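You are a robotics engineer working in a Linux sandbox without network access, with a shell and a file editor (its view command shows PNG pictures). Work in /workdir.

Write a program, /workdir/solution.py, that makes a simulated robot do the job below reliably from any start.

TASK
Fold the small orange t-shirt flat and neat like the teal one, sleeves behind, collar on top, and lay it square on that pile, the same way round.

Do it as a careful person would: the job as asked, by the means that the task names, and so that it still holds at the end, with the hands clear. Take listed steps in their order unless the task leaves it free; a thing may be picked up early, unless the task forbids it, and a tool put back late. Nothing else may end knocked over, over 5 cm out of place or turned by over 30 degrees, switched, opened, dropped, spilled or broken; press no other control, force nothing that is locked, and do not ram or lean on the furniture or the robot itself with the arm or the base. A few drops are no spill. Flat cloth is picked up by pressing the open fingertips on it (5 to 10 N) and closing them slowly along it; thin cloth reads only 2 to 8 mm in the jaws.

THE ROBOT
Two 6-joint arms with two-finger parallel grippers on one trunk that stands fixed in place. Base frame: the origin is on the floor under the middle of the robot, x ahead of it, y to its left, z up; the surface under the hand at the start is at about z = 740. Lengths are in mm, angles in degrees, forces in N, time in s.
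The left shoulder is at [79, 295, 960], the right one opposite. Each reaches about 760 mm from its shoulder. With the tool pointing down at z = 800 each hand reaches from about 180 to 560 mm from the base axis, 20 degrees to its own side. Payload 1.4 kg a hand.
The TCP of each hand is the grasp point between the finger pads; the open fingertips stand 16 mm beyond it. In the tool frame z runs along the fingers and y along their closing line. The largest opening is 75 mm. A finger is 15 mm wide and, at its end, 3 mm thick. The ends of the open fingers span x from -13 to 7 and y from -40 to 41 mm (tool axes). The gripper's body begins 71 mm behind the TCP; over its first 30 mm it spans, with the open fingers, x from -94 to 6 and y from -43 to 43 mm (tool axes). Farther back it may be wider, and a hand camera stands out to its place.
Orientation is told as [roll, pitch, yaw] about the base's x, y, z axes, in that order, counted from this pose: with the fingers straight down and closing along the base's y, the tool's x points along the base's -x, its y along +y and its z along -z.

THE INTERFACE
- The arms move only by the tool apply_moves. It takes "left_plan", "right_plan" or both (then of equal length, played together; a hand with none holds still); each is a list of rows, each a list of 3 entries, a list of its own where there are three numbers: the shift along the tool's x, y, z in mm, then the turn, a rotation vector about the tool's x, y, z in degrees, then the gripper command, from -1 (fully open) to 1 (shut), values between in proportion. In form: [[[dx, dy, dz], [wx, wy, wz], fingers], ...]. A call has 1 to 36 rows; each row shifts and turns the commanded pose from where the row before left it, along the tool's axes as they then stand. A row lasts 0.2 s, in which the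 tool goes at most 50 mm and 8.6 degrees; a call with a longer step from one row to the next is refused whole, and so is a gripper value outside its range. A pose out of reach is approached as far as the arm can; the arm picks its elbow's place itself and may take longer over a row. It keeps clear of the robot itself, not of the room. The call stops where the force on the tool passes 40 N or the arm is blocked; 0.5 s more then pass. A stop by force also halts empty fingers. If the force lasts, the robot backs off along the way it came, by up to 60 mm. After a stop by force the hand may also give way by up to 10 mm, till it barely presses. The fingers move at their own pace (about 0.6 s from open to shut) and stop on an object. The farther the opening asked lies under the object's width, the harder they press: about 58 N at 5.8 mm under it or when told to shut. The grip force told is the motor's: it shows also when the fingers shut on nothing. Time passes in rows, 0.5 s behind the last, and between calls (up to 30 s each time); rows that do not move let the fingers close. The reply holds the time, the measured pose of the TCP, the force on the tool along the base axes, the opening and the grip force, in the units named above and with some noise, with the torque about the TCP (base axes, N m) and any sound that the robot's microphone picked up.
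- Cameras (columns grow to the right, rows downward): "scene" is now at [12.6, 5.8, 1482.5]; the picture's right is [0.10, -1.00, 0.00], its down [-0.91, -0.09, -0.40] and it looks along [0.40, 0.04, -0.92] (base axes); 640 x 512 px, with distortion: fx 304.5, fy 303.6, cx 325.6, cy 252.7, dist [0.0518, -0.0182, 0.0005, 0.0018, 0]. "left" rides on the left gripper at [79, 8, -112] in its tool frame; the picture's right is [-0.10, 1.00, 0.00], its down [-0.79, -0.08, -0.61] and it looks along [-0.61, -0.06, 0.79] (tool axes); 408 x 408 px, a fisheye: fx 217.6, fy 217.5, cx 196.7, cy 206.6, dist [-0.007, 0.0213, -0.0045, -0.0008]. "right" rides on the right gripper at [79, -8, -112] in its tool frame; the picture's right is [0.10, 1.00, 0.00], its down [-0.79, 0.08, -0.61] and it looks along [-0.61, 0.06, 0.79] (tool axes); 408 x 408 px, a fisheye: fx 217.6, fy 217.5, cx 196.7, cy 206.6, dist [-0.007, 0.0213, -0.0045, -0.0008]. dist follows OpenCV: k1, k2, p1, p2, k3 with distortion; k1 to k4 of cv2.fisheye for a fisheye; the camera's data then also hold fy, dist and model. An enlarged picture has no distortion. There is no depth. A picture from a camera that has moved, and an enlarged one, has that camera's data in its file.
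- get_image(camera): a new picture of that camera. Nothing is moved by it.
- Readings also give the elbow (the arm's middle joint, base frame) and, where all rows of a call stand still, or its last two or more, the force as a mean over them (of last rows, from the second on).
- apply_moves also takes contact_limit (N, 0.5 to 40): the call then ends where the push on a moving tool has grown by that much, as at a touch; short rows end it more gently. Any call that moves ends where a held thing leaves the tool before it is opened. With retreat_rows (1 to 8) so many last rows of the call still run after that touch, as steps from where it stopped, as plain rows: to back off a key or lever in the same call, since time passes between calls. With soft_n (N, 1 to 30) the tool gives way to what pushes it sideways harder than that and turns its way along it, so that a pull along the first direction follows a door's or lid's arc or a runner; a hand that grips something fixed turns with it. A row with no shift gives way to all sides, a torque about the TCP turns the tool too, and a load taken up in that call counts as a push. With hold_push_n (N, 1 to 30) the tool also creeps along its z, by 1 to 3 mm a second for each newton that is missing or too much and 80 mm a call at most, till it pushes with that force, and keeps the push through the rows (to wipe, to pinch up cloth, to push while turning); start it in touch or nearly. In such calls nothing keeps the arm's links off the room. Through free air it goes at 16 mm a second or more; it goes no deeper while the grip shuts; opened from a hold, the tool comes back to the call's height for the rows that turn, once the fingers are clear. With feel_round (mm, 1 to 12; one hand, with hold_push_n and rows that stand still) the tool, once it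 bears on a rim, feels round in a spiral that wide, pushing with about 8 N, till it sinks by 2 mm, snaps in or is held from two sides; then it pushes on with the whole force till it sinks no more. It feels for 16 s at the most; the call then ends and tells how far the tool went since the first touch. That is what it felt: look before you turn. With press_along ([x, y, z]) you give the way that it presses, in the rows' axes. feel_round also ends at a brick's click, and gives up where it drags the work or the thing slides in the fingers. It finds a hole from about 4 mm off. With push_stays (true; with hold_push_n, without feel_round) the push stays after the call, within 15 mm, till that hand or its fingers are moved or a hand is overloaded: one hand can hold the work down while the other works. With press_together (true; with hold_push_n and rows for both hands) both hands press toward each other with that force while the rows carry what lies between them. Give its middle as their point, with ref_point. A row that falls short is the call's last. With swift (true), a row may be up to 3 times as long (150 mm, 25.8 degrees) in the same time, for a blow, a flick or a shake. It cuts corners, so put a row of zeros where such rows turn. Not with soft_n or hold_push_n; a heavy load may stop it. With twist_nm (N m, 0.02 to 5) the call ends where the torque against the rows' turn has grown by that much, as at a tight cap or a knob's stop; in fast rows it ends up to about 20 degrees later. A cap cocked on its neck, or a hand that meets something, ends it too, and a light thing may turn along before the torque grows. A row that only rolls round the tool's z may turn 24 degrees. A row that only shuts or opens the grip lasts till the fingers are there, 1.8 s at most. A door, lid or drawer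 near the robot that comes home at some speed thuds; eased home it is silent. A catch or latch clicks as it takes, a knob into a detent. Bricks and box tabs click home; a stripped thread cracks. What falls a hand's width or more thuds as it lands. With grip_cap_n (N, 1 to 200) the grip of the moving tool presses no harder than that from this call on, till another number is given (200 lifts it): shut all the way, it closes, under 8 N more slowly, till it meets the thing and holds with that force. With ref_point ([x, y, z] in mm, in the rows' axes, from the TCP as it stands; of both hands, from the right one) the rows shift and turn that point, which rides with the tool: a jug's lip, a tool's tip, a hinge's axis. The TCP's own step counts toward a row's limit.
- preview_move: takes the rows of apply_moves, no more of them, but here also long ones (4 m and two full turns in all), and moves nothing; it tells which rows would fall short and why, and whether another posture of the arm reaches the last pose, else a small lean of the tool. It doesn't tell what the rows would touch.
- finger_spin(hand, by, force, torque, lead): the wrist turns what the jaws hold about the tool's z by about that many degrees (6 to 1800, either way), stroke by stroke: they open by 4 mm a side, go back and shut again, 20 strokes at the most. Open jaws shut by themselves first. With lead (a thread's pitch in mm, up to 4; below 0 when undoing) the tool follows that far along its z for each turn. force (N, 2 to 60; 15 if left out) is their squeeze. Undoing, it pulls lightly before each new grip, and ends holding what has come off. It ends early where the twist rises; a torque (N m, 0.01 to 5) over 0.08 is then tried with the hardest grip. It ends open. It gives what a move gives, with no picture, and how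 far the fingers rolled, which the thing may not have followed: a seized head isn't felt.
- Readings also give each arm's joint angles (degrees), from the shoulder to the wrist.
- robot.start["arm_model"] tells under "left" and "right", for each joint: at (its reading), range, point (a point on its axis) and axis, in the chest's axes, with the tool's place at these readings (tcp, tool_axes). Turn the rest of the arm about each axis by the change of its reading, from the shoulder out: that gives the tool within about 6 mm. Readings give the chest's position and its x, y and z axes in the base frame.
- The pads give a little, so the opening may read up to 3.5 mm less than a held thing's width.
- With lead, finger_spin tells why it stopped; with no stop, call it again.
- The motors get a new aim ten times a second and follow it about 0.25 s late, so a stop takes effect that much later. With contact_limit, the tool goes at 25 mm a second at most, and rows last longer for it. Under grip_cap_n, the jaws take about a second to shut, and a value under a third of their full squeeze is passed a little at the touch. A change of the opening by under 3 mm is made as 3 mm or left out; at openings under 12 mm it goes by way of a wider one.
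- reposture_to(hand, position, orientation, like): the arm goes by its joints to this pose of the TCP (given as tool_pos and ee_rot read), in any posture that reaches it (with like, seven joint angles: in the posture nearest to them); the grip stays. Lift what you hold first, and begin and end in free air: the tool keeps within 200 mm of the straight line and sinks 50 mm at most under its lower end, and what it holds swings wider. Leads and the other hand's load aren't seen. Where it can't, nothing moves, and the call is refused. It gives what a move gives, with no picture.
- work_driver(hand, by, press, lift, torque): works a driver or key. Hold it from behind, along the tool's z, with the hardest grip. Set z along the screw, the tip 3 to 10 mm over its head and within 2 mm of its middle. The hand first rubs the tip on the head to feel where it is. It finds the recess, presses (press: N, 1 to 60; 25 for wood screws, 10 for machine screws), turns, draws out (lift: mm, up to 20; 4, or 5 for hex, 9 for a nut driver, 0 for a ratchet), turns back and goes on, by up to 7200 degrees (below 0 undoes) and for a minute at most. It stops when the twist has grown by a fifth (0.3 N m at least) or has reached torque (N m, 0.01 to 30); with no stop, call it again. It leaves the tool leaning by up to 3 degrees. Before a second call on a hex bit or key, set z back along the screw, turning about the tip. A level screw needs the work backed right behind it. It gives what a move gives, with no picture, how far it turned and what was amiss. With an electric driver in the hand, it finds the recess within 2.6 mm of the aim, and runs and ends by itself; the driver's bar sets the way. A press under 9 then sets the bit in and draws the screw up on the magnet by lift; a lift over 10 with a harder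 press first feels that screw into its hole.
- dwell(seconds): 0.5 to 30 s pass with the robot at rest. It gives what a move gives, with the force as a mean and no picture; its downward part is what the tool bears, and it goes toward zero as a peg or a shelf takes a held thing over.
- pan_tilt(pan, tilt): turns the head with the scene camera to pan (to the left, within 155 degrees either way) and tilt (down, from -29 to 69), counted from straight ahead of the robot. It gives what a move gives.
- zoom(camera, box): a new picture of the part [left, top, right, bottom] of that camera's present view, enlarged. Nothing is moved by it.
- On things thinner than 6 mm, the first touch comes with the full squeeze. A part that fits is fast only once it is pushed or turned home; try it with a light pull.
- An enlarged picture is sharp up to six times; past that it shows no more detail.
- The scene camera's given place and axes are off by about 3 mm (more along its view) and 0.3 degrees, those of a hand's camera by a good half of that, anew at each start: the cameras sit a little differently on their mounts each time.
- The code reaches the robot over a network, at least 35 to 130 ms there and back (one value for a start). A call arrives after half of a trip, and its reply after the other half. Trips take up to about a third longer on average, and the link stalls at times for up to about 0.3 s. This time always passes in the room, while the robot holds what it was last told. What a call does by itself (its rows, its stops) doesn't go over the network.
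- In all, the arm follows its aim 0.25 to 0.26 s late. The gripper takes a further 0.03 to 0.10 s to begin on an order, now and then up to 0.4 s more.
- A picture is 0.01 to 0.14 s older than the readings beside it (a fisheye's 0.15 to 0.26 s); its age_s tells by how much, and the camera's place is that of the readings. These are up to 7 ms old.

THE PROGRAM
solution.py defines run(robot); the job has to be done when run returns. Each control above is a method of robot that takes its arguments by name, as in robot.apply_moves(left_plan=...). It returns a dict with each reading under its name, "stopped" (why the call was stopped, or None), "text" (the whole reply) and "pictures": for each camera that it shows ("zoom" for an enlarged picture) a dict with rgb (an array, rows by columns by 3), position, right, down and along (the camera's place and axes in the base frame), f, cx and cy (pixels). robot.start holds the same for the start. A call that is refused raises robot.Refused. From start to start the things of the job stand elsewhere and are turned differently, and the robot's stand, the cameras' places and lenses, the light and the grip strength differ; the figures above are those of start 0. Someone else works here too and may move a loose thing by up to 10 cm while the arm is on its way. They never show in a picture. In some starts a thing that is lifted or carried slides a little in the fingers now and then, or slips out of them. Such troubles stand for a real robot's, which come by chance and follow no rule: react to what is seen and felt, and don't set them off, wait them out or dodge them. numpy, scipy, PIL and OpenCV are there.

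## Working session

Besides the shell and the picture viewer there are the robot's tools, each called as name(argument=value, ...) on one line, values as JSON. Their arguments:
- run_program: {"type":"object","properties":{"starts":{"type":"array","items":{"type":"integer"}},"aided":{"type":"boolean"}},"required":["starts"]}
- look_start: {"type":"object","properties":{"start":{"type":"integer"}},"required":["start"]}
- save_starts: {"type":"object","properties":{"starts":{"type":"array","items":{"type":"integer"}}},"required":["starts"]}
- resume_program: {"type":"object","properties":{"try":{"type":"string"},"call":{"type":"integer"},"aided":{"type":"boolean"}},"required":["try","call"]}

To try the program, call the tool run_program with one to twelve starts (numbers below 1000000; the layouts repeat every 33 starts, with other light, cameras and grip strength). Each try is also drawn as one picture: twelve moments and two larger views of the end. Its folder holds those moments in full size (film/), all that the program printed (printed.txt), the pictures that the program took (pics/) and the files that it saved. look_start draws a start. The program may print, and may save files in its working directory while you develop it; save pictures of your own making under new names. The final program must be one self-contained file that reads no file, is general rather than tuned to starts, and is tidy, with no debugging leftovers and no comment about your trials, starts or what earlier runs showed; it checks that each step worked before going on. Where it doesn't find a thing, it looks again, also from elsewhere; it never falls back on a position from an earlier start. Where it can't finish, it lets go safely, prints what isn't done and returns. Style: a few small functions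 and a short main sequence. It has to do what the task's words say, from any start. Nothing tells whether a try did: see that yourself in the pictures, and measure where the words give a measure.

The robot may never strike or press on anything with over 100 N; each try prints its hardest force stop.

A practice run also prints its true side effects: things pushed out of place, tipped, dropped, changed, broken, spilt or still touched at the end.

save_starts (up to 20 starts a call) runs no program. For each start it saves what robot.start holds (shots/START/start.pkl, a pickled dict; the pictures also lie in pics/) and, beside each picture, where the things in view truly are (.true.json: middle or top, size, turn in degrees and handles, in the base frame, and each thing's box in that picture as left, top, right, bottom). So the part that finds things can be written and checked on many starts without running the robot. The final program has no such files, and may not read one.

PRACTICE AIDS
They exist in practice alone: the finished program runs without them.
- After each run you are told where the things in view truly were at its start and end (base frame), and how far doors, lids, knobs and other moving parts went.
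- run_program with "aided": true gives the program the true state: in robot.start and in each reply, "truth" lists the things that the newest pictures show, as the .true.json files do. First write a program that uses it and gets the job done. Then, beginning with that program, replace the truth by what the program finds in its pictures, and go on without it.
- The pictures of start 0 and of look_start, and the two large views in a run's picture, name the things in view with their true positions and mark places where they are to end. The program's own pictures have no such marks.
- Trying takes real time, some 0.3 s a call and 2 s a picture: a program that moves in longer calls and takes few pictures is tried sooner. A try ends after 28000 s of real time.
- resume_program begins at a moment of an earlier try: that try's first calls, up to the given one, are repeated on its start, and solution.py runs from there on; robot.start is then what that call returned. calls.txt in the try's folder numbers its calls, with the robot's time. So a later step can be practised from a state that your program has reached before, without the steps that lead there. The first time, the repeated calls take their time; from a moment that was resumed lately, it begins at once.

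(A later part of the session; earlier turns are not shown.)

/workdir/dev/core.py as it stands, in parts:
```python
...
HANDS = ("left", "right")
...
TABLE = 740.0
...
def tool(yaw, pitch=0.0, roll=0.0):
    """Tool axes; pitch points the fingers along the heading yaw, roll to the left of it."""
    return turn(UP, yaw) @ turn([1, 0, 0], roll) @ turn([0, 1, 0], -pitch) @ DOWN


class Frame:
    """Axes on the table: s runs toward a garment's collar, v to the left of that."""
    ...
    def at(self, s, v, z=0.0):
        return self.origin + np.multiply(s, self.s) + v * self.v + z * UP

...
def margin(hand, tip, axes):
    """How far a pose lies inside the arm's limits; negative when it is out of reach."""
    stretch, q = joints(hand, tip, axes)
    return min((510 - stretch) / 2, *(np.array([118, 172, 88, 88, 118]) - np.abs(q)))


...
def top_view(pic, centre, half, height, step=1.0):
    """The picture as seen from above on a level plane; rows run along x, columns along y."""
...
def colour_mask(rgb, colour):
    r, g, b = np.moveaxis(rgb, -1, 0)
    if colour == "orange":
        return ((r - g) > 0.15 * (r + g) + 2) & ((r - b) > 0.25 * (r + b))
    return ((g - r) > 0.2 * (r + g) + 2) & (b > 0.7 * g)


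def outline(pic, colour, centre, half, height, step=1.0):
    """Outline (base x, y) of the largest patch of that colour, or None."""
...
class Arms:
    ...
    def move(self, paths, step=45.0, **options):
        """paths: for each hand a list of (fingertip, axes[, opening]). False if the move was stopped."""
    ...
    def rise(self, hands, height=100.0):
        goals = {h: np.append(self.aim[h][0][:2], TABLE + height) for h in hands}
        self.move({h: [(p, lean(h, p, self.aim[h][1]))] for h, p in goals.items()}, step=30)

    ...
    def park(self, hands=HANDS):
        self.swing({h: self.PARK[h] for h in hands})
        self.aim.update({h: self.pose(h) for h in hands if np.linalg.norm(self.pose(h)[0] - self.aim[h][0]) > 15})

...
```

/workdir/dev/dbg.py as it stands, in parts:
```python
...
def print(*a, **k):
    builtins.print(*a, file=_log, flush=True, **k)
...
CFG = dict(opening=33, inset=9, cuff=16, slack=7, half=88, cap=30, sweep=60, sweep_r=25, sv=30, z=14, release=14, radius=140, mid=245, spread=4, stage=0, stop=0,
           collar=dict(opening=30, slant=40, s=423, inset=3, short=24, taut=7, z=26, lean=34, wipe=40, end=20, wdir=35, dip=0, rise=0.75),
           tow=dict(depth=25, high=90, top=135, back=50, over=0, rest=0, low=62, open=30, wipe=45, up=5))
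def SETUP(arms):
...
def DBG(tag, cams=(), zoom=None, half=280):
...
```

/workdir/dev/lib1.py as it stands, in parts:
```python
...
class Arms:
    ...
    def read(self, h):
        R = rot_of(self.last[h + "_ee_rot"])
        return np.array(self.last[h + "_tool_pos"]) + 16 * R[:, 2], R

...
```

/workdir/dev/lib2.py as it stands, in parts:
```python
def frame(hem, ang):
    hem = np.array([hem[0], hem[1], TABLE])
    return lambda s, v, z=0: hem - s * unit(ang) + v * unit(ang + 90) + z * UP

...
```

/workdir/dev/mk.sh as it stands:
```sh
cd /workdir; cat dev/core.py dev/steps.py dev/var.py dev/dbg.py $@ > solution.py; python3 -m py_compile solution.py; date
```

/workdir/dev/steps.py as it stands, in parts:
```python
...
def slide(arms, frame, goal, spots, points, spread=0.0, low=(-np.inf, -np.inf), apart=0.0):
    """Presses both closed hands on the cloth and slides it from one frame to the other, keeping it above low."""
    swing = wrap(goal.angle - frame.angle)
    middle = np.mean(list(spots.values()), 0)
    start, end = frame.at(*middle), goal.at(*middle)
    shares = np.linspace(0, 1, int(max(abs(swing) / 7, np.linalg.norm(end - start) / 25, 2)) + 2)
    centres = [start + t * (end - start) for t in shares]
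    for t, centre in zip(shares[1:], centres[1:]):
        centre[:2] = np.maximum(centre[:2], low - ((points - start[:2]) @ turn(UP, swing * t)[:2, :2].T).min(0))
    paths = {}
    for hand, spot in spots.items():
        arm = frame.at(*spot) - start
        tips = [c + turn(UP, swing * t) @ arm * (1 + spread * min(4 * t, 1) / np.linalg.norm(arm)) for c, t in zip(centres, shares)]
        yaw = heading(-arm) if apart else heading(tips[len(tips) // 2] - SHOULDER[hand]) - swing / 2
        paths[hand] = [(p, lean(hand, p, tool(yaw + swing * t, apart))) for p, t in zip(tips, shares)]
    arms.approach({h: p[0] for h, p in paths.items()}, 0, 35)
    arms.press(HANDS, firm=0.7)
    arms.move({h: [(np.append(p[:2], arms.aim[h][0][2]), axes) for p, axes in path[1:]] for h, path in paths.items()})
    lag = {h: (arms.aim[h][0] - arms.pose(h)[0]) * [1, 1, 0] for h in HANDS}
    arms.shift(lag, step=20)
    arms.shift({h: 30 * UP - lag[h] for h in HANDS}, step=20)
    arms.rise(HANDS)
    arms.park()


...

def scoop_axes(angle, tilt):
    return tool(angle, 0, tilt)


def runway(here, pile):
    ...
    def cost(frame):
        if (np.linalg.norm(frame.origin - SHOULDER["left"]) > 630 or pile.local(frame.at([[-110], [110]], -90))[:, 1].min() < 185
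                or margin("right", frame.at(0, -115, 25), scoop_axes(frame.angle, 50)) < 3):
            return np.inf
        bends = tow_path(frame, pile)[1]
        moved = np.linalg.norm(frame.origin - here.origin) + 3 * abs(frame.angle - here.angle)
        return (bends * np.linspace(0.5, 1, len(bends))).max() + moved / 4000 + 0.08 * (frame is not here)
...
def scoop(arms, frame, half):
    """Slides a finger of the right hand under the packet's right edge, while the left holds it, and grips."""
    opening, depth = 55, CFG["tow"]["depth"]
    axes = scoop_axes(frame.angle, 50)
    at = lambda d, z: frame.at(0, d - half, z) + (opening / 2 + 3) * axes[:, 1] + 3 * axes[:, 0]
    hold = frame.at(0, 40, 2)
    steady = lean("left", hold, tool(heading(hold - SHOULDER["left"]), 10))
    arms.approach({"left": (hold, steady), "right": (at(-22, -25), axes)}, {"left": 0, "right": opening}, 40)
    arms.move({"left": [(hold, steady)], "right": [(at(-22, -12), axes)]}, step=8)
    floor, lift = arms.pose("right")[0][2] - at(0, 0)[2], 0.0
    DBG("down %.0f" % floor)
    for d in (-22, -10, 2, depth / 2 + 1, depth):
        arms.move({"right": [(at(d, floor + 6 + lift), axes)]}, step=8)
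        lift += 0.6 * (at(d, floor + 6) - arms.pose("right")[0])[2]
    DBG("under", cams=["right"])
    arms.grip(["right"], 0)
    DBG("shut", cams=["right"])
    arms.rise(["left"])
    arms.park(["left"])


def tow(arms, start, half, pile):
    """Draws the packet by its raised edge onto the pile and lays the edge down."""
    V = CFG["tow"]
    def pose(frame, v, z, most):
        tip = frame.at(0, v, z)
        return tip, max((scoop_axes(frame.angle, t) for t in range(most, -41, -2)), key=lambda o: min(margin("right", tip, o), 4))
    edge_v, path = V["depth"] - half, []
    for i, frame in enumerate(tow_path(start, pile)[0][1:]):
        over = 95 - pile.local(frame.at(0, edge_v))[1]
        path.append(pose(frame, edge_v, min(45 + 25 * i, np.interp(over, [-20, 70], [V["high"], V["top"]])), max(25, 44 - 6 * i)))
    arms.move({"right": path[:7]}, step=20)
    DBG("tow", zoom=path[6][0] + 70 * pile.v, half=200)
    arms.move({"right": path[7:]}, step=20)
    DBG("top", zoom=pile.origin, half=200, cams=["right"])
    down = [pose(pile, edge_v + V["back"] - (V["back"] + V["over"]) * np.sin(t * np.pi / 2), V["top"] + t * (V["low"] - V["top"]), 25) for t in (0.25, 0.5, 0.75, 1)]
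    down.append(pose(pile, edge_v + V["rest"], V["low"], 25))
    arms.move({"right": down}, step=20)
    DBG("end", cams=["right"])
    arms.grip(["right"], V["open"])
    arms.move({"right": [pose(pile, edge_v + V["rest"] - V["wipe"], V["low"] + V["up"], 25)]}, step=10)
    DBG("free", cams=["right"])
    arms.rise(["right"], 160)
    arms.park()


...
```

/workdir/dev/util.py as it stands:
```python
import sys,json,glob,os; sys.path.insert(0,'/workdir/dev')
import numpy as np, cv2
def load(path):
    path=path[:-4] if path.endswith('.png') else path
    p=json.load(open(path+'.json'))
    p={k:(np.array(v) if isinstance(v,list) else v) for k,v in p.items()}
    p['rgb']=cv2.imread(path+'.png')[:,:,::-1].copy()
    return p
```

View /workdir/dev/b.png

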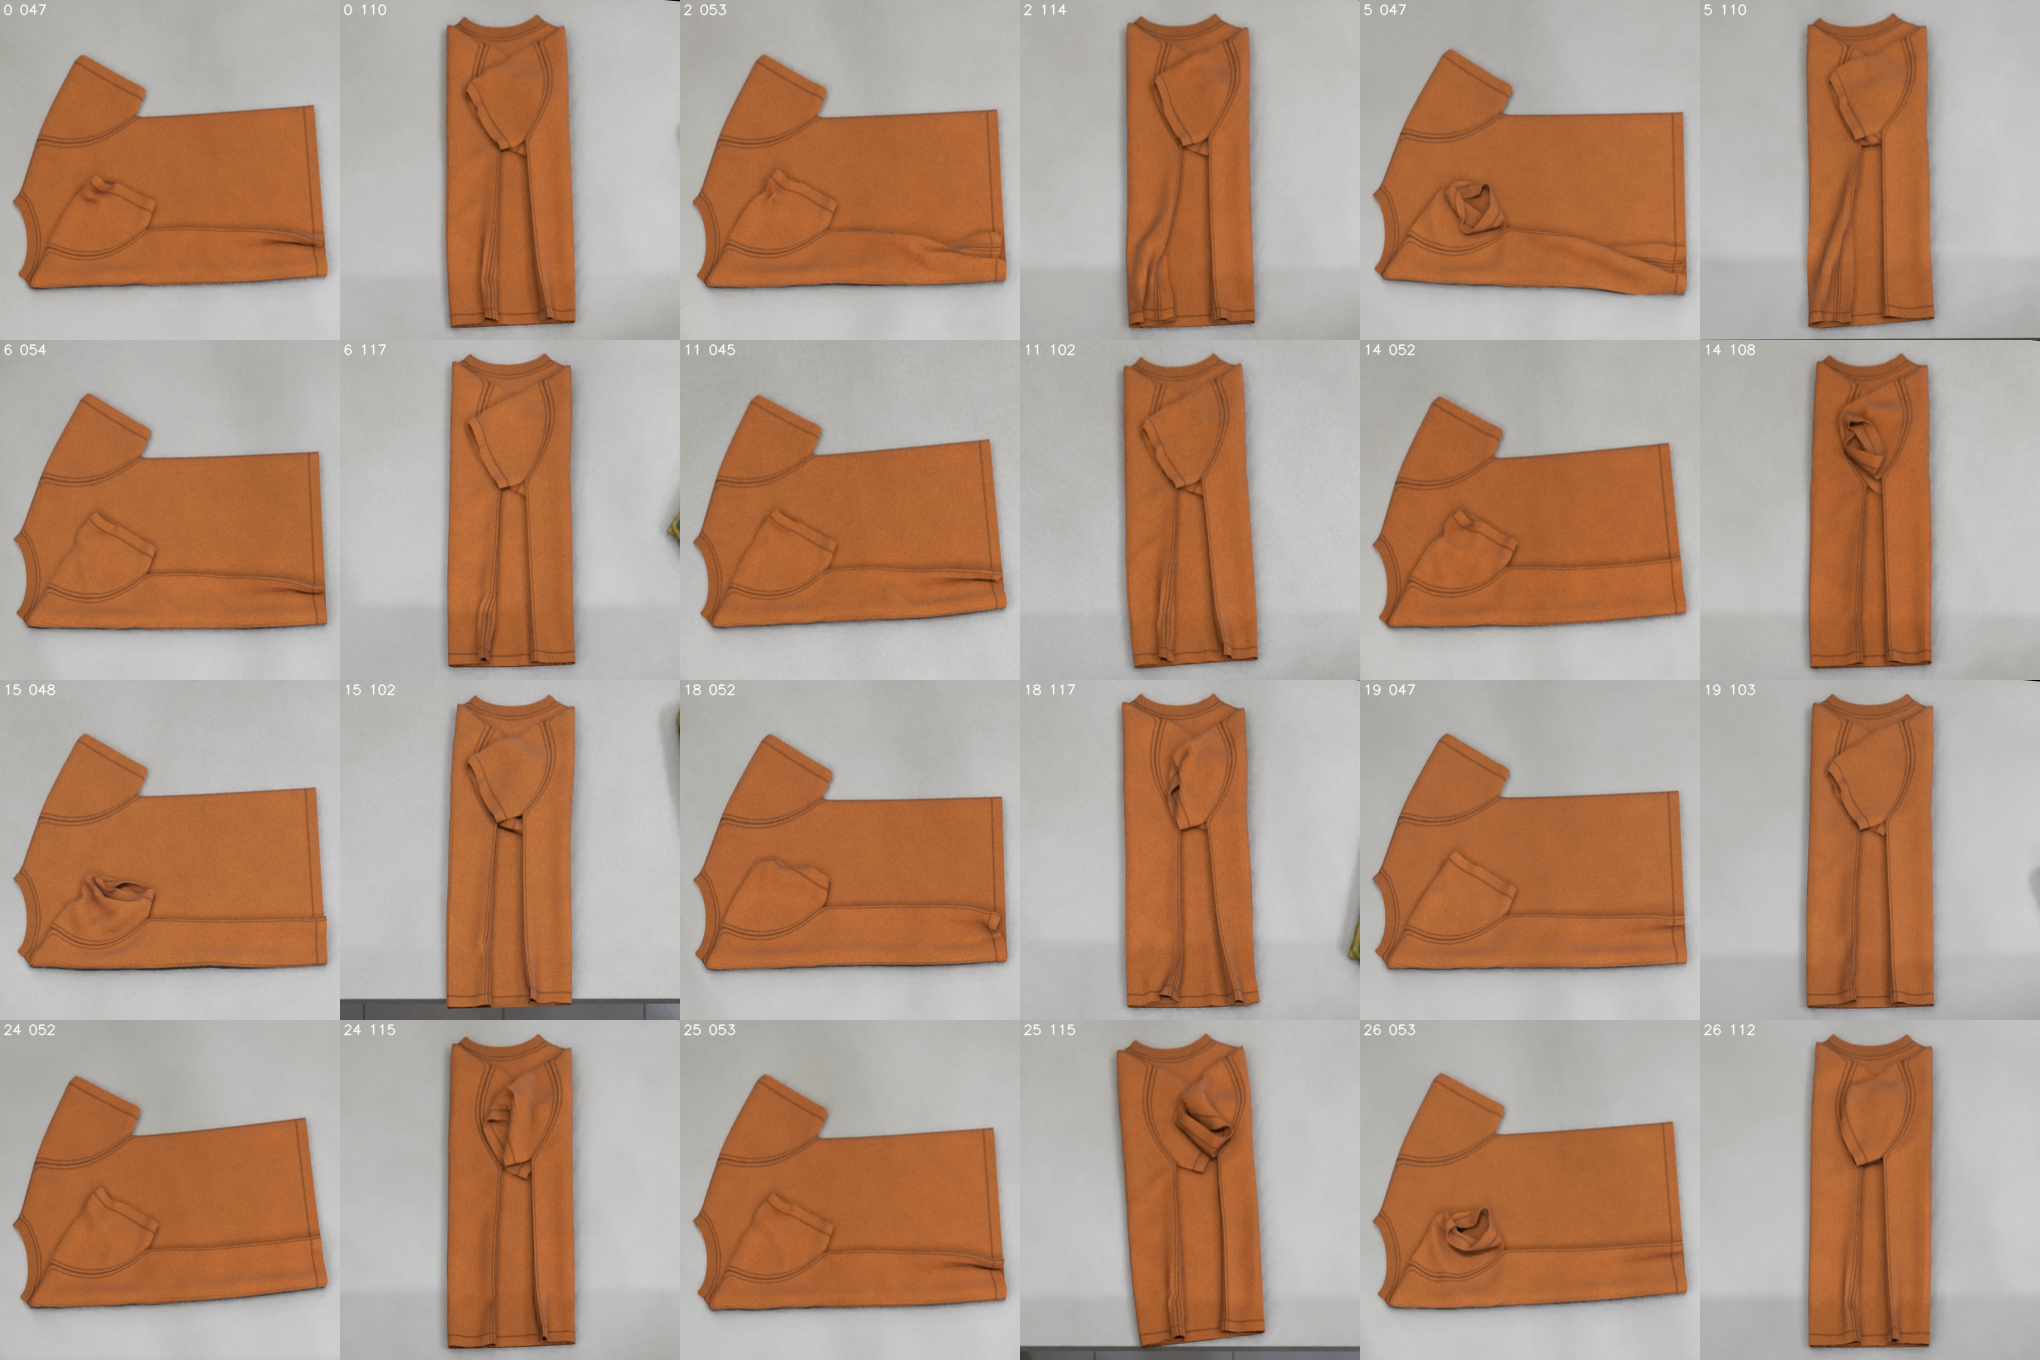

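View /workdir/dev/a.png

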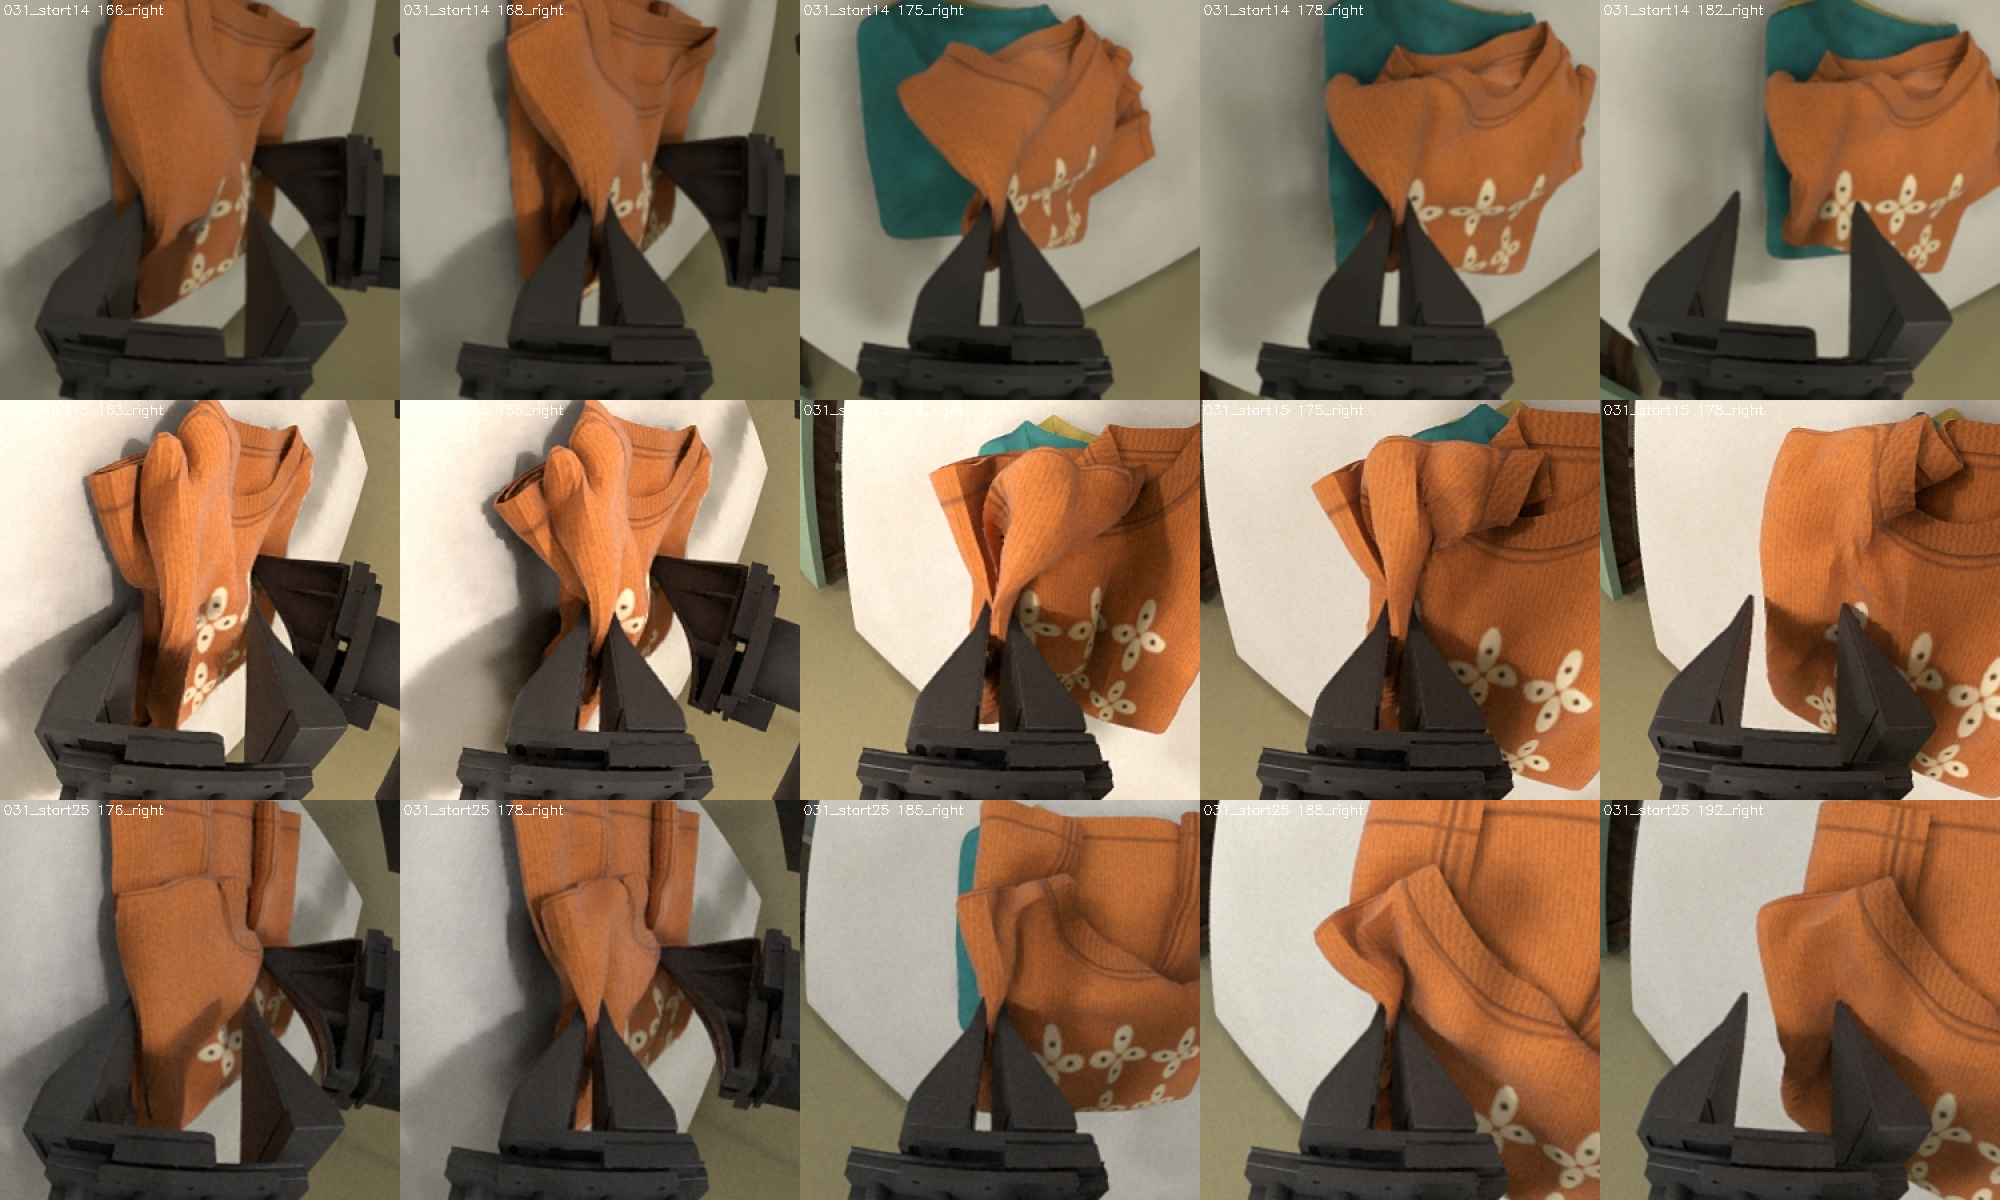

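```bash
cd /workdir/dev; cat > t6.py <<'E'
from util import *
from core import *
MOUNT={'left':(np.array([79,8,-112.]),np.array([[-.1,1,0],[-.79,-.08,-.61],[-.61,-.06,.79]])),'right':(np.array([79,-8,-112.]),np.array([[.1,1,0],[-.79,.08,-.61],[-.61,.06,.79]]))}
def tip_of(p,h):
    C=np.array([p['right'],p['down'],p['along']])
    U,_,Vt=np.linalg.svd(C.T@MOUNT[h][1]); R=U@Vt
    return p['position']-R@MOUNT[h][0]+16*R[:,2],R
def off(pic,tip,points,spot,thick,sig=25,dz=0,vis=False):
    half, reach = 45, 35
    view = top_view(pic, tip, half, tip[2] - TABLE+dz)
    cloth, level = colour_mask(view, "orange"), view.mean(2)
    bare = ~cloth & (level > 75)
    bell=np.exp(-(np.arange(-half,half+1)/sig)**2/2)
    seen = (cloth.astype(np.float32) - bare)*np.outer(bell,bell).astype(np.float32)
    expected = -np.ones((2 * (half + reach) + 1,) * 2, np.float32)
    eye=pic['position']-tip
    for h in np.linspace(thick,0,9):
        shown=eye[:2]+(points-spot[:2]-eye[:2])*eye[2]/(eye[2]-h)
        cv2.fillPoly(expected, [np.int32(np.round(shown + half + reach))[:, ::-1]], float(h==0))
    score = cv2.matchTemplate(expected, seen, cv2.TM_CCORR) / max(np.abs(seen).sum(), 1)
    offsets = reach - np.indices(score.shape)
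    best = np.unravel_index(np.argmax(score - 2e-5 * (offsets ** 2).sum(0)), score.shape)
    o=offsets[:, best[0], best[1]]
    if vis:
        im=cv2.resize(view.clip(0,255).astype(np.uint8)[:,:,::-1],None,fx=3,fy=3)
        cv2.polylines(im,[np.int32((points-spot[:2]+o+half)*3)[:,::-1].copy()],True,(255,0,0),1)
        cv2.circle(im,(135,135),3,(0,255,0),-1)
        return o,score[best],im[::-1,::-1]
    return o,score[best]
if __name__=='__main__':
  data=[]
  for s in [0,2,5,6,11,14,15,18,19,24,25,26]:
    d=f'/workdir/runs/031_start{s}/pics/'
    Z=sorted(glob.glob(d+'*zoom.png')); z=Z[6]; n=int(z[-12:-9])
    p=load(z); pts=outline(p,'orange',(440,20),280,7)
    n2=int(Z[7][-12:-9]) if len(Z)>7 else 999
    for h in HANDS:
        fs=[f for f in sorted(glob.glob(d+f'*{h}.png')) if n<int(os.path.basename(f)[:3])<n2-2]
        data.append((s,h,pts,[load(f) for f in fs]))
  for thick,sig,dz in [(0,99,0),(12,25,0),(12,18,0),(20,25,0),(8,25,0),(12,25,-2),(12,25,2)]:
    E=[];V=[]
    for s,h,pts,ps in data:
        e=np.array([off(p,tip_of(p,h)[0],pts,tip_of(p,h)[0],thick,sig,dz)[0] for p in ps])
        E.append(e[0]*[1,1 if h=='left' else -1]); V+=list(e-e.mean(0))
    print(thick,sig,dz,'first mean',np.mean(E,0).round(1),'sd',np.std(E,0).round(1),'within sd',np.std(V,0).round(1))
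  ims=[]
  for s,h,pts,ps in data:
    r=[off(p,tip_of(p,h)[0],pts,tip_of(p,h)[0],12,25,0,True) for p in ps]
    print(s,h,[(x[0].tolist(),round(float(x[1]),2)) for x in r]); ims.append(r[0][2])
  cv2.imwrite('a.png',np.vstack([np.hstack(ims[i:i+6]) for i in range(0,24,6)]))
E
python3 t6.py
```

```text
0 99 0 first mean [-4.4 11.3] sd [9.  7.9] within sd [5.2 6.2]
12 25 0 first mean [-5.   8.6] sd [11.2  6.9] within sd [5.6 6.7]
12 18 0 first mean [-3.5  7.8] sd [10.9  6.9] within sd [5.5 7.1]
20 25 0 first mean [-4.3  8.4] sd [10.6  6.8] within sd [5.6 6.9]
8 25 0 first mean [-6.  10.4] sd [10.8  8.2] within sd [5.6 6.4]
12 25 -2 first mean [-0.7  6.5] sd [10.6  8. ] within sd [5.5 6.8]
12 25 2 first mean [-9.3 12.1] sd [10.6  8.3] within sd [5.5 6.7]
0 left [([-5, 8], 0.85), ([-7, 11], 0.93), ([1, 10], 0.98)]
0 right [([8, -5], 0.95), ([12, -10], 0.95), ([13, -12], 0.96)]
2 left [([-2, 3], 0.9), ([-7, 6], 0.91), ([-11, 9], 0.92)]
2 right [([2, -8], 0.85), ([-8, -15], 0.91)]
5 left [([2, 1], 0.91), ([1, 0], 0.95)]
5 right [([-4, -18], 0.85), ([-5, -21], 0.95), ([-6, -26], 0.95)]
6 left [([-17, 12], 0.8), ([-20, 14], 0.94), ([-20, 16], 0.96)]
6 right [([-35, 2], 0.54), ([-33, -35], 0.6), ([-2, -14], 1.0)]
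11 left [([-4, 9], 0.79), ([-7, 15], 0.86), ([-5, 12], 0.92)]
11 right [([1, 0], 0.84), ([0, -7], 0.85), ([-3, -10], 0.87)]
14 left [([3, 3], 0.83), ([6, 6], 0.9), ([0, 6], 0.91)]
14 right [([-9, -1], 0.82), ([-23, -10], 0.82), ([-28, -14], 0.84)]
15 left [([7, 3], 0.88), ([7, 8], 0.91), ([2, 12], 0.9)]
15 right [([11, -1], 0.88), ([12, -5], 0.92), ([-2, -11], 0.88)]
18 left [([-18, 3], 0.78), ([-6, 7], 0.92), ([-11, 4], 0.89)]
18 right [([-23, -22], 0.67), ([-18, -21], 0.84), ([-18, -25], 0.85)]
19 left [([5, 11], 0.95), ([6, 15], 0.97), ([6, 12], 0.99)]
19 right [([8, -7], 0.93), ([4, -14], 0.96), ([4, -14], 0.98)]
24 left [([-8, 9], 0.84), ([-11, -1], 0.98), ([-5, -5], 0.98)]
24 right [([-11, -15], 0.88), ([-23, -30], 0.94), ([-16, -21], 1.0)]
25 left [([-9, 18], 0.79), ([3, -1], 1.0), ([10, -24], 0.99)]
25 right [([8, -19], 0.94), ([12, -35], 0.93), ([33, -35], 0.42)]
26 left [([-16, 16], 0.83), ([-18, 2], 1.0), ([-22, -18], 0.99)]
26 right [([-13, -17], 0.85), ([-28, -33], 0.88), ([-33, -35], 0.67)]
```

View /workdir/dev/a.png

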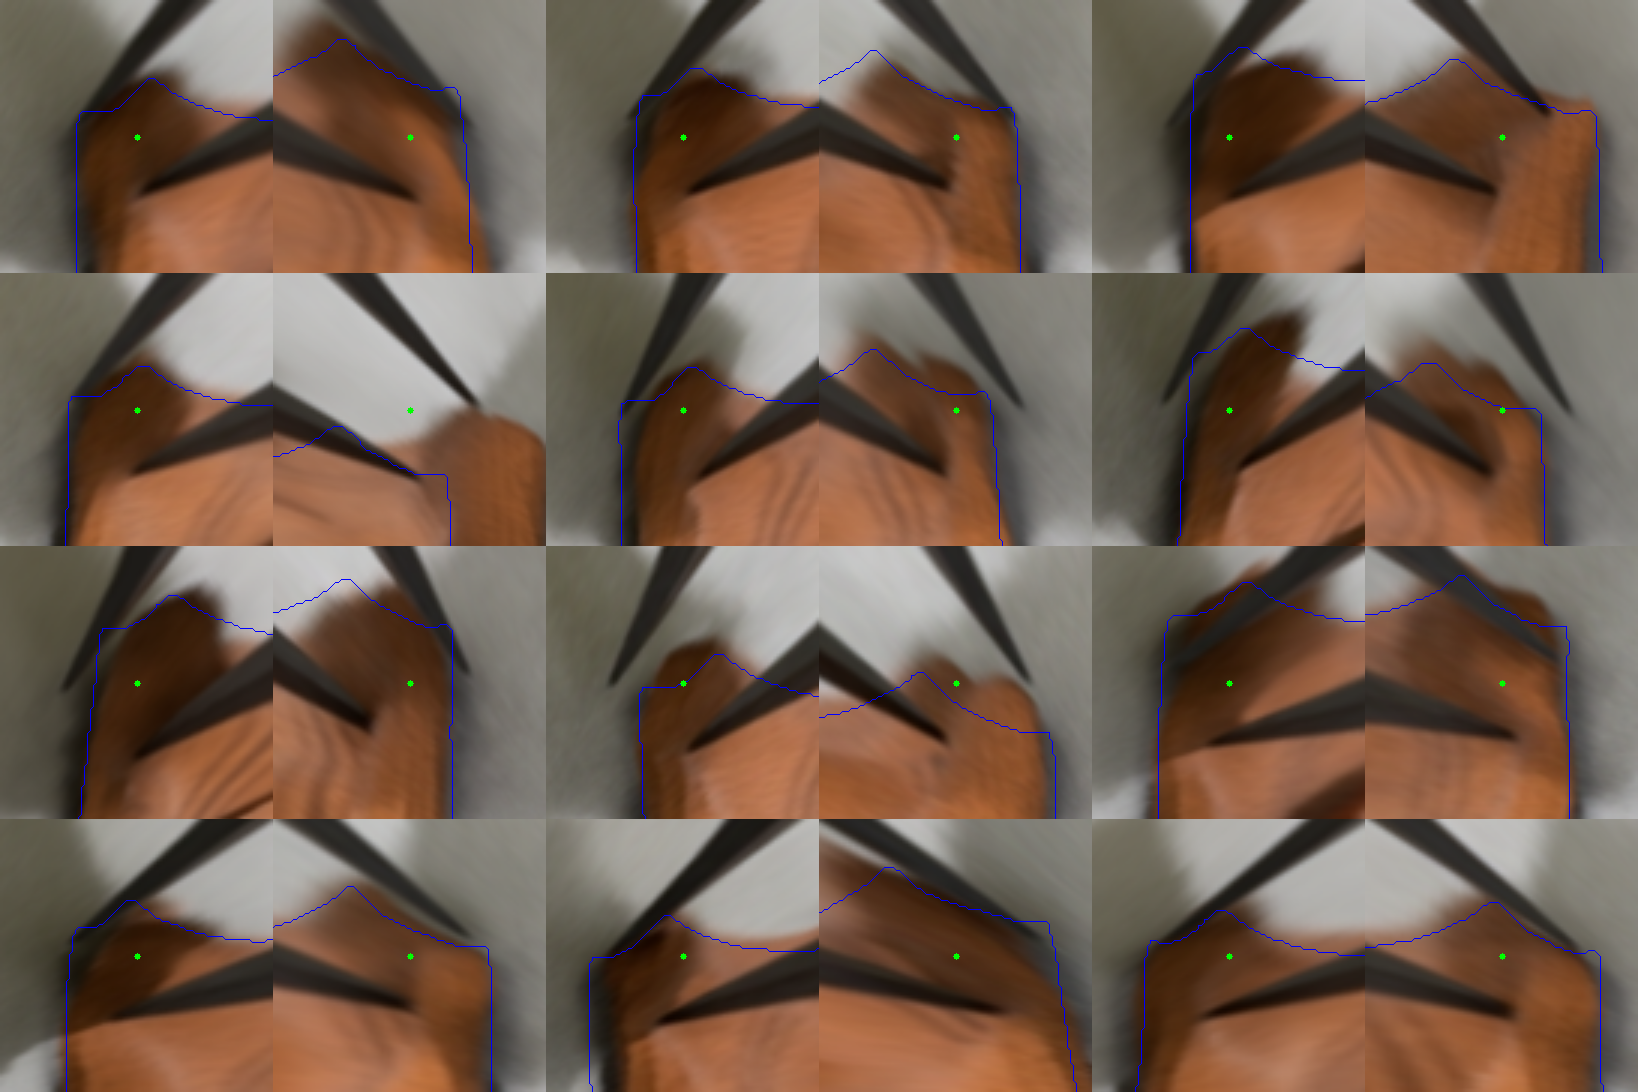

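```bash
cd /workdir/dev; python3 - <<'E'
import re,numpy as np,glob
R={}
for s in [0,2,5,6,11,14,15,18,19,24,25,26]:
    L=open(f'/workdir/runs/031_start{s}/log.txt').read().split('\n')
    out=[]
    for i,l in enumerate(L):
        if l.startswith(('turned','slid','radial')):
            for m in L[i+1:i+4]:
                if m.startswith('pressed'):
                    d=eval(re.search(r'\{.*\}',m).group(0)); out.append(d)
                    z=[int(x) for x in re.findall(r'\| . \[\s*-?\d+\s+-?\d+\s+(\d+)\]',m)]
                    for h,zz in zip(('left','right'),z):
                        if d.get(h): R.setdefault((l.split()[0],h),[]).append(d[h]+[zz])
                    break
    print(s,out)
for k,v in R.items(): print(k,np.mean(v,0).round(1),np.std(v,0).round(1))
for k in (('radial','left'),('radial','right')): print(np.array(R[k]).T)
for k in (('slid','left'),('slid','right')): print(np.array(R[k]).T)
E
sed -n 1,14p ../runs/031_start6/log.txt | cut -c1-220
```

```text
0 [{'right': [0.0, 5.0], 'left': [4.0, 0.0]}, {'right': [4.0, 2.0], 'left': [5.0, -3.0]}, {'left': [-11.0, 11.0], 'right': [4.0, -9.0]}]
2 [{'right': [4.0, 1.0], 'left': [-12.0, -5.0]}, {'right': [4.0, -1.0], 'left': [8.0, -4.0]}, {'left': [-9.0, 6.0], 'right': [-10.0, -16.0]}]
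5 [{'right': [1.0, -8.0], 'left': [1.0, -8.0]}, {'right': [2.0, -11.0], 'left': [4.0, -10.0]}, {'left': [-5.0, 2.0], 'right': [-10.0, -22.0]}]
6 [{'right': [-2.0, -9.0], 'left': [-6.0, -4.0]}, {'right': [1.0, -9.0], 'left': [-2.0, -6.0]}, {'left': [-18.0, 14.0], 'right': [-28.0, -35.0]}]
11 [{'right': [0.0, 6.0], 'left': [1.0, 0.0]}, {'right': [6.0, 2.0], 'left': [5.0, -1.0]}, {'left': [-12.0, 13.0], 'right': [-2.0, -6.0]}]
14 [{'right': [-2.0, 5.0], 'left': [-1.0, -10.0]}, {'right': [-1.0, 3.0], 'left': [-7.0, -4.0]}, {'left': [-6.0, 6.0], 'right': [-14.0, -8.0]}]
15 [{'right': [6.0, -5.0], 'left': [2.0, -10.0]}, {'right': [8.0, -4.0], 'left': [7.0, -5.0]}, {'left': [-1.0, 7.0], 'right': [-6.0, -8.0]}]
18 [{'right': [2.0, -10.0], 'left': [-1.0, -2.0]}, {'right': [0.0, -9.0], 'left': [-3.0, -10.0]}, {'left': [-18.0, 9.0], 'right': [-15.0, -21.0]}]
19 [{'right': [12.0, 4.0], 'left': [13.0, -1.0]}, {'right': [13.0, 2.0], 'left': [13.0, -1.0]}, {'left': [-1.0, 13.0], 'right': [-3.0, -12.0]}]
24 [{'right': [-5.0, -4.0], 'left': [-10.0, -10.0]}, {'right': [-5.0, -3.0], 'left': [-6.0, -9.0]}, {'left': [-17.0, 13.0], 'right': [-19.0, -21.0]}]
25 [{'right': [1.0, 7.0], 'left': [1.0, 9.0]}, {'right': [8.0, 5.0], 'left': [3.0, 6.0]}, {'left': [-17.0, 21.0], 'right': [3.0, -24.0]}]
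26 [{'right': [-11.0, 4.0], 'left': [-9.0, -2.0]}, {'right': [-7.0, 1.0], 'left': [-7.0, 0.0]}, {'left': [-19.0, 20.0], 'right': [-21.0, -21.0]}]
('turned', 'left') [ -1.4  -3.6 742. ] [6.7 5.3 0.9]
('turned', 'right') [ 5.000e-01 -3.000e-01  7.421e+02] [5.4 6.1 1.2]
('slid', 'left') [  1.7  -3.9 741.9] [6.3 4.4 1.4]
('slid', 'right') [  2.8  -1.8 742.6] [5.4 5.1 1.1]
('radial', 'left') [-11.2  11.2 749.8] [6.5 5.4 4.1]
('radial', 'right') [-10.1 -16.9 751.1] [9.4 8.3 4.9]
[[-11.  -9.  -5. -18. -12.  -6.  -1. -18.  -1. -17. -17. -19.]
 [ 11.   6.   2.  14.  13.   6.   7.   9.  13.  13.  21.  20.]
 [746. 753. 750. 758. 748. 750. 754. 745. 746. 752. 743. 752.]]
[[  4. -10. -10. -28.  -2. -14.  -6. -15.  -3. -19.   3. -21.]
 [ -9. -16. -22. -35.  -6.  -8.  -8. -21. -12. -21. -24. -21.]
 [756. 747. 744. 757. 752. 754. 743. 750. 745. 753. 757. 755.]]
[[  5.   8.   4.  -2.   5.  -7.   7.  -3.  13.  -6.   3.  -7.]
 [ -3.  -4. -10.  -6.  -1.  -4.  -5. -10.  -1.  -9.   6.   0.]
 [741. 743. 742. 742. 740. 742. 744. 741. 739. 742. 744. 743.]]
[[  4.   4.   2.   1.   6.  -1.   8.   0.  13.  -5.   8.  -7.]
 [  2.  -1. -11.  -9.   2.   3.  -4.  -9.   2.  -3.   5.   1.]
 [744. 742. 741. 742. 744. 742. 743. 742. 742. 744. 744. 741.]]
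{}
gap 3.721382080031532
turned frame [502. -97.] 91.6 v+ [165. 162.] v- [-163. -162.] ext [   4. -255.] [448. 253.]
pressed {'right': [-2.0, -9.0], 'left': [-6.0, -4.0]} t=36/202 | l [271 225 743] e[ 4 -1 11] F[-2  0 14] w32.9 | r [362 -85 742] e[ 2  4 15] F[-2 -1  8] w33.1
pressed {'right': [-3.0, -2.0], 'left': [-3.0, -1.0]} t=40/256 | l [265 223 743] e[ 4  0 10] F[-2 -1 13] w32.9 | r [361 -94 742] e[ 2  4 14] F[-1  0  8] w33.1
pressed {'right': [-5.0, 1.0]} t=44/322 | l [265 223 743] e[ 4  0 11] F[-1 -1 13] w32.9 | r [358 -96 742] e[ 3  4 13] F[-1 -1  6] w33.1
lifted t=48/386 | l [260 225 757] e[-1  3 -1] F[ 0  0 -2] w2.5 | r [ 352 -102  751] e[-3 -2 -7] F[0 0 0] w3.4
swept t=53/457 | l [561 230 758] e[ 1 -1  4] F[-5  1 -1] w13.5 | r [455 -91 757] e[0 2 3] F[-3 -2  1] w13.5
near frame [ 480. -101.] 90.4 v+ [82. 86.] v- [-165. -158.] ext [  -1. -251.] [445.  85.]
slid frame [ 331. -111.] 90.8 v+ [84. 84.] v- [-164. -158.] ext [  -1. -249.] [446.  85.]
pressed {'right': [1.0, -9.0], 'left': [-2.0, -6.0]} t=86/614 | l [546 220 742] e[ 4  1 18] F[-2  1  5] w32.9 | r [471 -90 742] e[ 3  5 17] F[1 0 6] w33.1
pressed {'right': [-4.0, -2.0], 'left': [0.0, 1.0]} t=90/669 | l [544 213 742] e[ 4  0 18] F[-3  0  4] w32.9 | r [ 472 -100  743] e[ 3  5 17] F[-1  0  5] w33.1
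pressed {'right': [-2.0, 1.0]} t=95/739 | l [544 213 742] e[ 4  0 18] F[-2  0  5] w32.9 | r [ 468 -102  743] e[ 3  4 17] F[-1  0  5] w33.1
lifted t=98/818 | l [532 213 746] e[ -8   0 -12] F[ 0  1 -1] w2.9 | r [ 461 -107  748] e[ -4  -1 -10] F[ 2  0 -1] w3.4
```

```bash
cd /workdir/dev; cat > t4.py <<'E'
from util import *
from core import *
P=json.load(open('piles.json'))+[[24,428,-560,-5],[26,454,-433,2]]
json.dump(sorted(P),open('piles_all.json','w'))
def best(p,a,sk):
    for t in range(70,-41,-2):
        if margin('right',p,tool(a,sk,t))>4: return t
    return None
for s,x,y,a in sorted(P):
    f=Frame((x,y),a)
    print(s,(x,y,a),[(sk,best(f.at(5,-20,135),a,sk),best(f.at(5,-70,62),a,sk),best(f.at(5,-110,65),a,sk)) for sk in (15,25,35)])
for p,a in [((335,-110,25),0),((335,-110,25),15),((560,-110,25),-12),((470,-20,25),12),((410,10,25),-6)]:
    print(p,a,[(sk,round(margin('right',np.array(p)+[0,0,740],tool(a,sk,65)))) for sk in (0,15,25,35)])
E
python3 t4.py; grep -n "" ../runs/031_start14/calls.txt | sed -n '108,140p' | tr '\n' ';'
```

```text
0 (449.0, -390.0, 24.0) [(15, 26, 24, 14), (25, 36, 32, 22), (35, 46, 42, 30)]
1 (364.0, -412.0, 7.0) [(15, 44, 44, 36), (25, 54, 52, 44), (35, 62, 60, 52)]
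2 (430.0, -476.0, 31.0) [(15, 14, 12, 2), (25, 20, 16, 8), (35, 26, 22, 12)]
3 (383.0, -424.0, 25.0) [(15, 28, 28, 22), (25, 34, 34, 28), (35, 42, 40, 32)]
4 (392.0, -375.0, 1.0) [(15, 56, 54, 46), (25, 66, 64, 56), (35, 70, 70, 66)]
5 (420.0, -565.0, 20.0) [(15, 8, 2, -6), (25, 14, 8, -2), (35, 20, 12, 2)]
6 (442.0, -287.0, -29.0) [(15, 70, 70, 70), (25, 70, 70, 70), (35, 70, 70, 70)]
7 (415.0, -405.0, 10.0) [(15, 38, 38, 30), (25, 50, 48, 40), (35, 62, 58, 48)]
8 (410.0, -393.0, 19.0) [(15, 34, 34, 26), (25, 44, 42, 34), (35, 52, 50, 42)]
9 (367.0, -294.0, -6.0) [(15, 70, 70, 68), (25, 70, 70, 70), (35, 70, 70, 70)]
10 (470.0, -477.0, 13.0) [(15, 16, 10, 0), (25, 28, 20, 10), (35, 40, 30, 18)]
11 (333.0, -455.0, 19.0) [(15, 32, 32, 26), (25, 36, 38, 30), (35, 42, 42, 34)]
12 (430.0, -481.0, 29.0) [(15, 16, 12, 2), (25, 20, 16, 8), (35, 26, 22, 12)]
13 (311.0, -457.0, 5.0) [(15, 40, 40, 34), (25, 46, 46, 40), (35, 54, 52, 46)]
14 (444.0, -491.0, -23.0) [(15, 62, 56, 44), (25, 70, 70, 62), (35, 70, 70, 70)]
15 (552.0, -340.0, 11.0) [(15, 6, 6, -4), (25, 34, 26, 14), (35, 66, 48, 32)]
16 (436.0, -288.0, 11.0) [(15, 58, 54, 46), (25, 70, 66, 58), (35, 70, 70, 70)]
17 (371.0, -511.0, -11.0) [(15, 40, 40, 32), (25, 54, 50, 42), (35, 66, 60, 52)]
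18 (355.0, -295.0, -12.0) [(15, 70, 70, 70), (25, 70, 70, 70), (35, 70, 70, 70)]
19 (355.0, -374.0, 25.0) [(15, 38, 38, 32), (25, 44, 44, 38), (35, 52, 50, 42)]
20 (469.0, -318.0, 1.0) [(15, 64, 58, 50), (25, 70, 70, 64), (35, 70, 70, 70)]
21 (444.0, -333.0, 32.0) [(15, 28, 28, 18), (25, 38, 36, 26), (35, 48, 44, 34)]
22 (359.0, -361.0, -18.0) [(15, 70, 70, 68), (25, 70, 70, 70), (35, 70, 70, 70)]
23 (359.0, -329.0, 2.0) [(15, 64, 62, 56), (25, 70, 70, 64), (35, 70, 70, 70)]
24 (428, -560, -5) [(15, 18, 12, 2), (25, 32, 24, 14), (35, 48, 36, 24)]
25 (558.0, -482.0, 20.0) [(15, -14, -18, -26), (25, -2, -8, -16), (35, 10, 2, -8)]
26 (454, -433, 2) [(15, 36, 32, 22), (25, 52, 46, 34), (35, 68, 60, 48)]
27 (335.0, -469.0, 22.0) [(15, 28, 30, 22), (25, 32, 34, 26), (35, 38, 38, 30)]
28 (328.0, -395.0, -13.0) [(15, 66, 64, 58), (25, 70, 70, 64), (35, 70, 70, 70)]
29 (431.0, -339.0, 9.0) [(15, 50, 48, 40), (25, 64, 60, 52), (35, 70, 70, 62)]
30 (436.0, -395.0, 31.0) [(15, 22, 22, 12), (25, 30, 28, 18), (35, 38, 36, 26)]
31 (410.0, -361.0, -20.0) [(15, 70, 70, 70), (25, 70, 70, 70), (35, 70, 70, 70)]
32 (307.0, -510.0, -3.0) [(15, 36, 36, 30), (25, 44, 44, 36), (35, 52, 50, 42)]
(335, -110, 25) 0 [(0, 23), (15, 27), (25, 13), (35, -12)]
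(335, -110, 25) 15 [(0, 24), (15, 23), (25, 25), (35, 18)]
(560, -110, 25) -12 [(0, 26), (15, 37), (25, 44), (35, 30)]
(470, -20, 25) 12 [(0, 16), (15, 28), (25, 35), (35, 34)]
(410, 10, 25) -6 [(0, 34), (15, 32), (25, 18), (35, 7)]
108:108 140.0 s get_image;109:109 142.9 s apply_moves;110:110 143.7 s apply_moves;111:111 148.6 s apply_moves;112:112 148.6 s get_image;113:113 148.7 s get_image;114:114 148.8 s zoom;115:115 149.8 s apply_moves;116:116 151.0 s apply_moves;117:117 152.2 s apply_moves;118:118 157.6 s apply_moves;119:119 157.7 s get_image;120:120 157.8 s zoom;121:121 157.9 s get_image;122:122 158.1 s zoom;123:123 163.0 s apply_moves;124:124 164.0 s apply_moves;125:125 165.3 s apply_moves;126:126 167.8 s apply_moves;127:127 168.5 s apply_moves;128:128 169.5 s apply_moves;129:129 170.7 s apply_moves;130:130 175.7 s apply_moves;131:131 175.8 s get_image;132:132 175.9 s zoom;133:133 180.6 s apply_moves;134:134 181.6 s apply_moves;135:135 183.1 s apply_moves;136:136 184.3 s apply_moves;137:137 185.3 s apply_moves;138:138 186.3 s apply_moves;139:139 187.3 s apply_moves;140:140 188.2 s apply_moves;
```

```bash
cd /workdir; python3 - <<'E'
s=open('dev/steps.py').read()
s=s.replace('''def scoop_axes(angle, tilt):
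    return tool(angle, 0, tilt)''','''def scoop_axes(angle, tilt):
    return tool(angle, CFG["tow"]["skew"], tilt)''')
s=s.replace("scoop_axes(frame.angle, 50)) < 3","scoop_axes(frame.angle, 65)) < 3").replace("axes = scoop_axes(frame.angle, 50)","axes = scoop_axes(frame.angle, 65)").replace(".min() < 185",".min() < 225")
s=s.replace('''    floor, lift = arms.pose("right")[0][2] - at(0, 0)[2], 0.0
    DBG("down %.0f" % floor)
    for d in (-22, -10, 2, depth / 2 + 1, depth):
        arms.move({"right": [(at(d, floor + 6 + lift), axes)]}, step=8)
        lift += 0.6 * (at(d, floor + 6) - arms.pose("right")[0])[2]
''','''    floor = arms.pose("right")[0][2] - at(0, 0)[2]
    DBG("down %.0f" % floor, cams=["right"])
    arms.move({"right": [(at(d, floor - CFG["tow"]["sink"]), axes) for d in (-22, depth)]}, step=6)
''').replace('"right": [(at(-22, -12), axes)]}','"right": [(at(-22, -16), axes)]}')
s=s.replace('''    arms.move({"right": path[:7]}, step=20)''','''    arms.move({"right": [pose(start, edge_v, 50, 50)]}, step=20)
    DBG("raised", cams=["right"])
    arms.move({"right": path[:7]}, step=20)''')
s=s.replace('min(45 + 25 * i, np.interp(over, [-20, 70], [V["high"], V["top"]])), max(25, 44 - 6 * i)))','min(65 + 25 * i, np.interp(over, [-20, 70], [V["high"], V["top"]])), max(V["tilt"], 44 - 6 * i)))')
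s=s.replace('V["top"] + t * (V["low"] - V["top"]), 25)','V["top"] + t * (V["low"] - V["top"]), round(V["tilt"] + t * (V["flat"] - V["tilt"])))').replace('V["low"], 25))','V["low"], V["flat"]))').replace('V["low"] + V["up"], 25)','V["low"] + V["up"], V["flat"])')
s=s.replace("    arms.park()\n    pile_y","    if stage: arms.rise(HANDS, 220)\n    arms.park()\n    pile_y")
open('dev/steps.py','w').write(s)
d=open('dev/dbg.py').read()
d=d.replace("tow=dict(depth=25,","tow=dict(skew=25, sink=4, tilt=30, flat=46, depth=25,")
open('dev/dbg.py','w').write(d)
E
cat > dev/var.py <<'E'
VAR = {"run32": dict(stage=3, tow=dict(open=40, wipe=35, up=12)), "run33": dict(stage=3, tow=dict(open=40, wipe=35, up=12))}
E
bash dev/mk.sh; grep -n "" runs/031_start15/calls.txt | sed -n '112,132p' | tr '\n' ';'
```

```text
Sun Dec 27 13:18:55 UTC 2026
112:112 152.6 s apply_moves;113:113 153.8 s apply_moves;114:114 155.0 s apply_moves;115:115 160.6 s apply_moves;116:116 160.6 s get_image;117:117 160.7 s zoom;118:118 160.8 s get_image;119:119 161.0 s zoom;120:120 165.8 s apply_moves;121:121 166.8 s apply_moves;122:122 168.2 s apply_moves;123:123 170.1 s apply_moves;124:124 170.9 s apply_moves;125:125 172.0 s apply_moves;126:126 173.2 s apply_moves;127:127 178.7 s apply_moves;128:128 178.7 s get_image;129:129 178.8 s zoom;130:130 183.2 s apply_moves;131:131 184.4 s apply_moves;132:132 186.0 s apply_moves;
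```

resume_program(try="031_start14", call=130)

```text
start 14: the program ran to its end; ended at 214 s after 35 calls; force stops 1, the hardest at 40 N; side effects: none; picture: runs/032_start14/film.png
truly, at the start (base frame, mm): small orange t-shirt middle [447.0, -19.0, 742.0], its own corners (two of the hem, then the upper outer ends) [[712.0, 86.0, 742.0], [631.0, -237.0, 742.0], [274.0, -235.0, 743.0], [398.0, 254.0, 743.0]], the middle of its top edge [250.0, 31.0, 742.0], 100% lying open; folded teal t-shirt middle [444.0, -491.0, 771.0], turned 67.0 degrees; folded yellow t-shirt middle [439.0, -484.0, 750.0], turned 65.0 degrees
truly, at the end (base frame, mm): small orange t-shirt middle [560.0, 0.0, 754.0], its own corners (two of the hem, then the upper outer ends) [[444.0, -10.0, 757.0], [449.0, 33.0, 758.0], [550.0, -46.0, 761.0], [596.0, -48.0, 749.0]], the middle of its top edge [458.0, 16.0, 760.0], 26% lying open; folded teal t-shirt middle [444.0, -491.0, 771.0], turned 67.0 degrees; folded yellow t-shirt middle [439.0, -484.0, 750.0], turned 65.0 degrees
```

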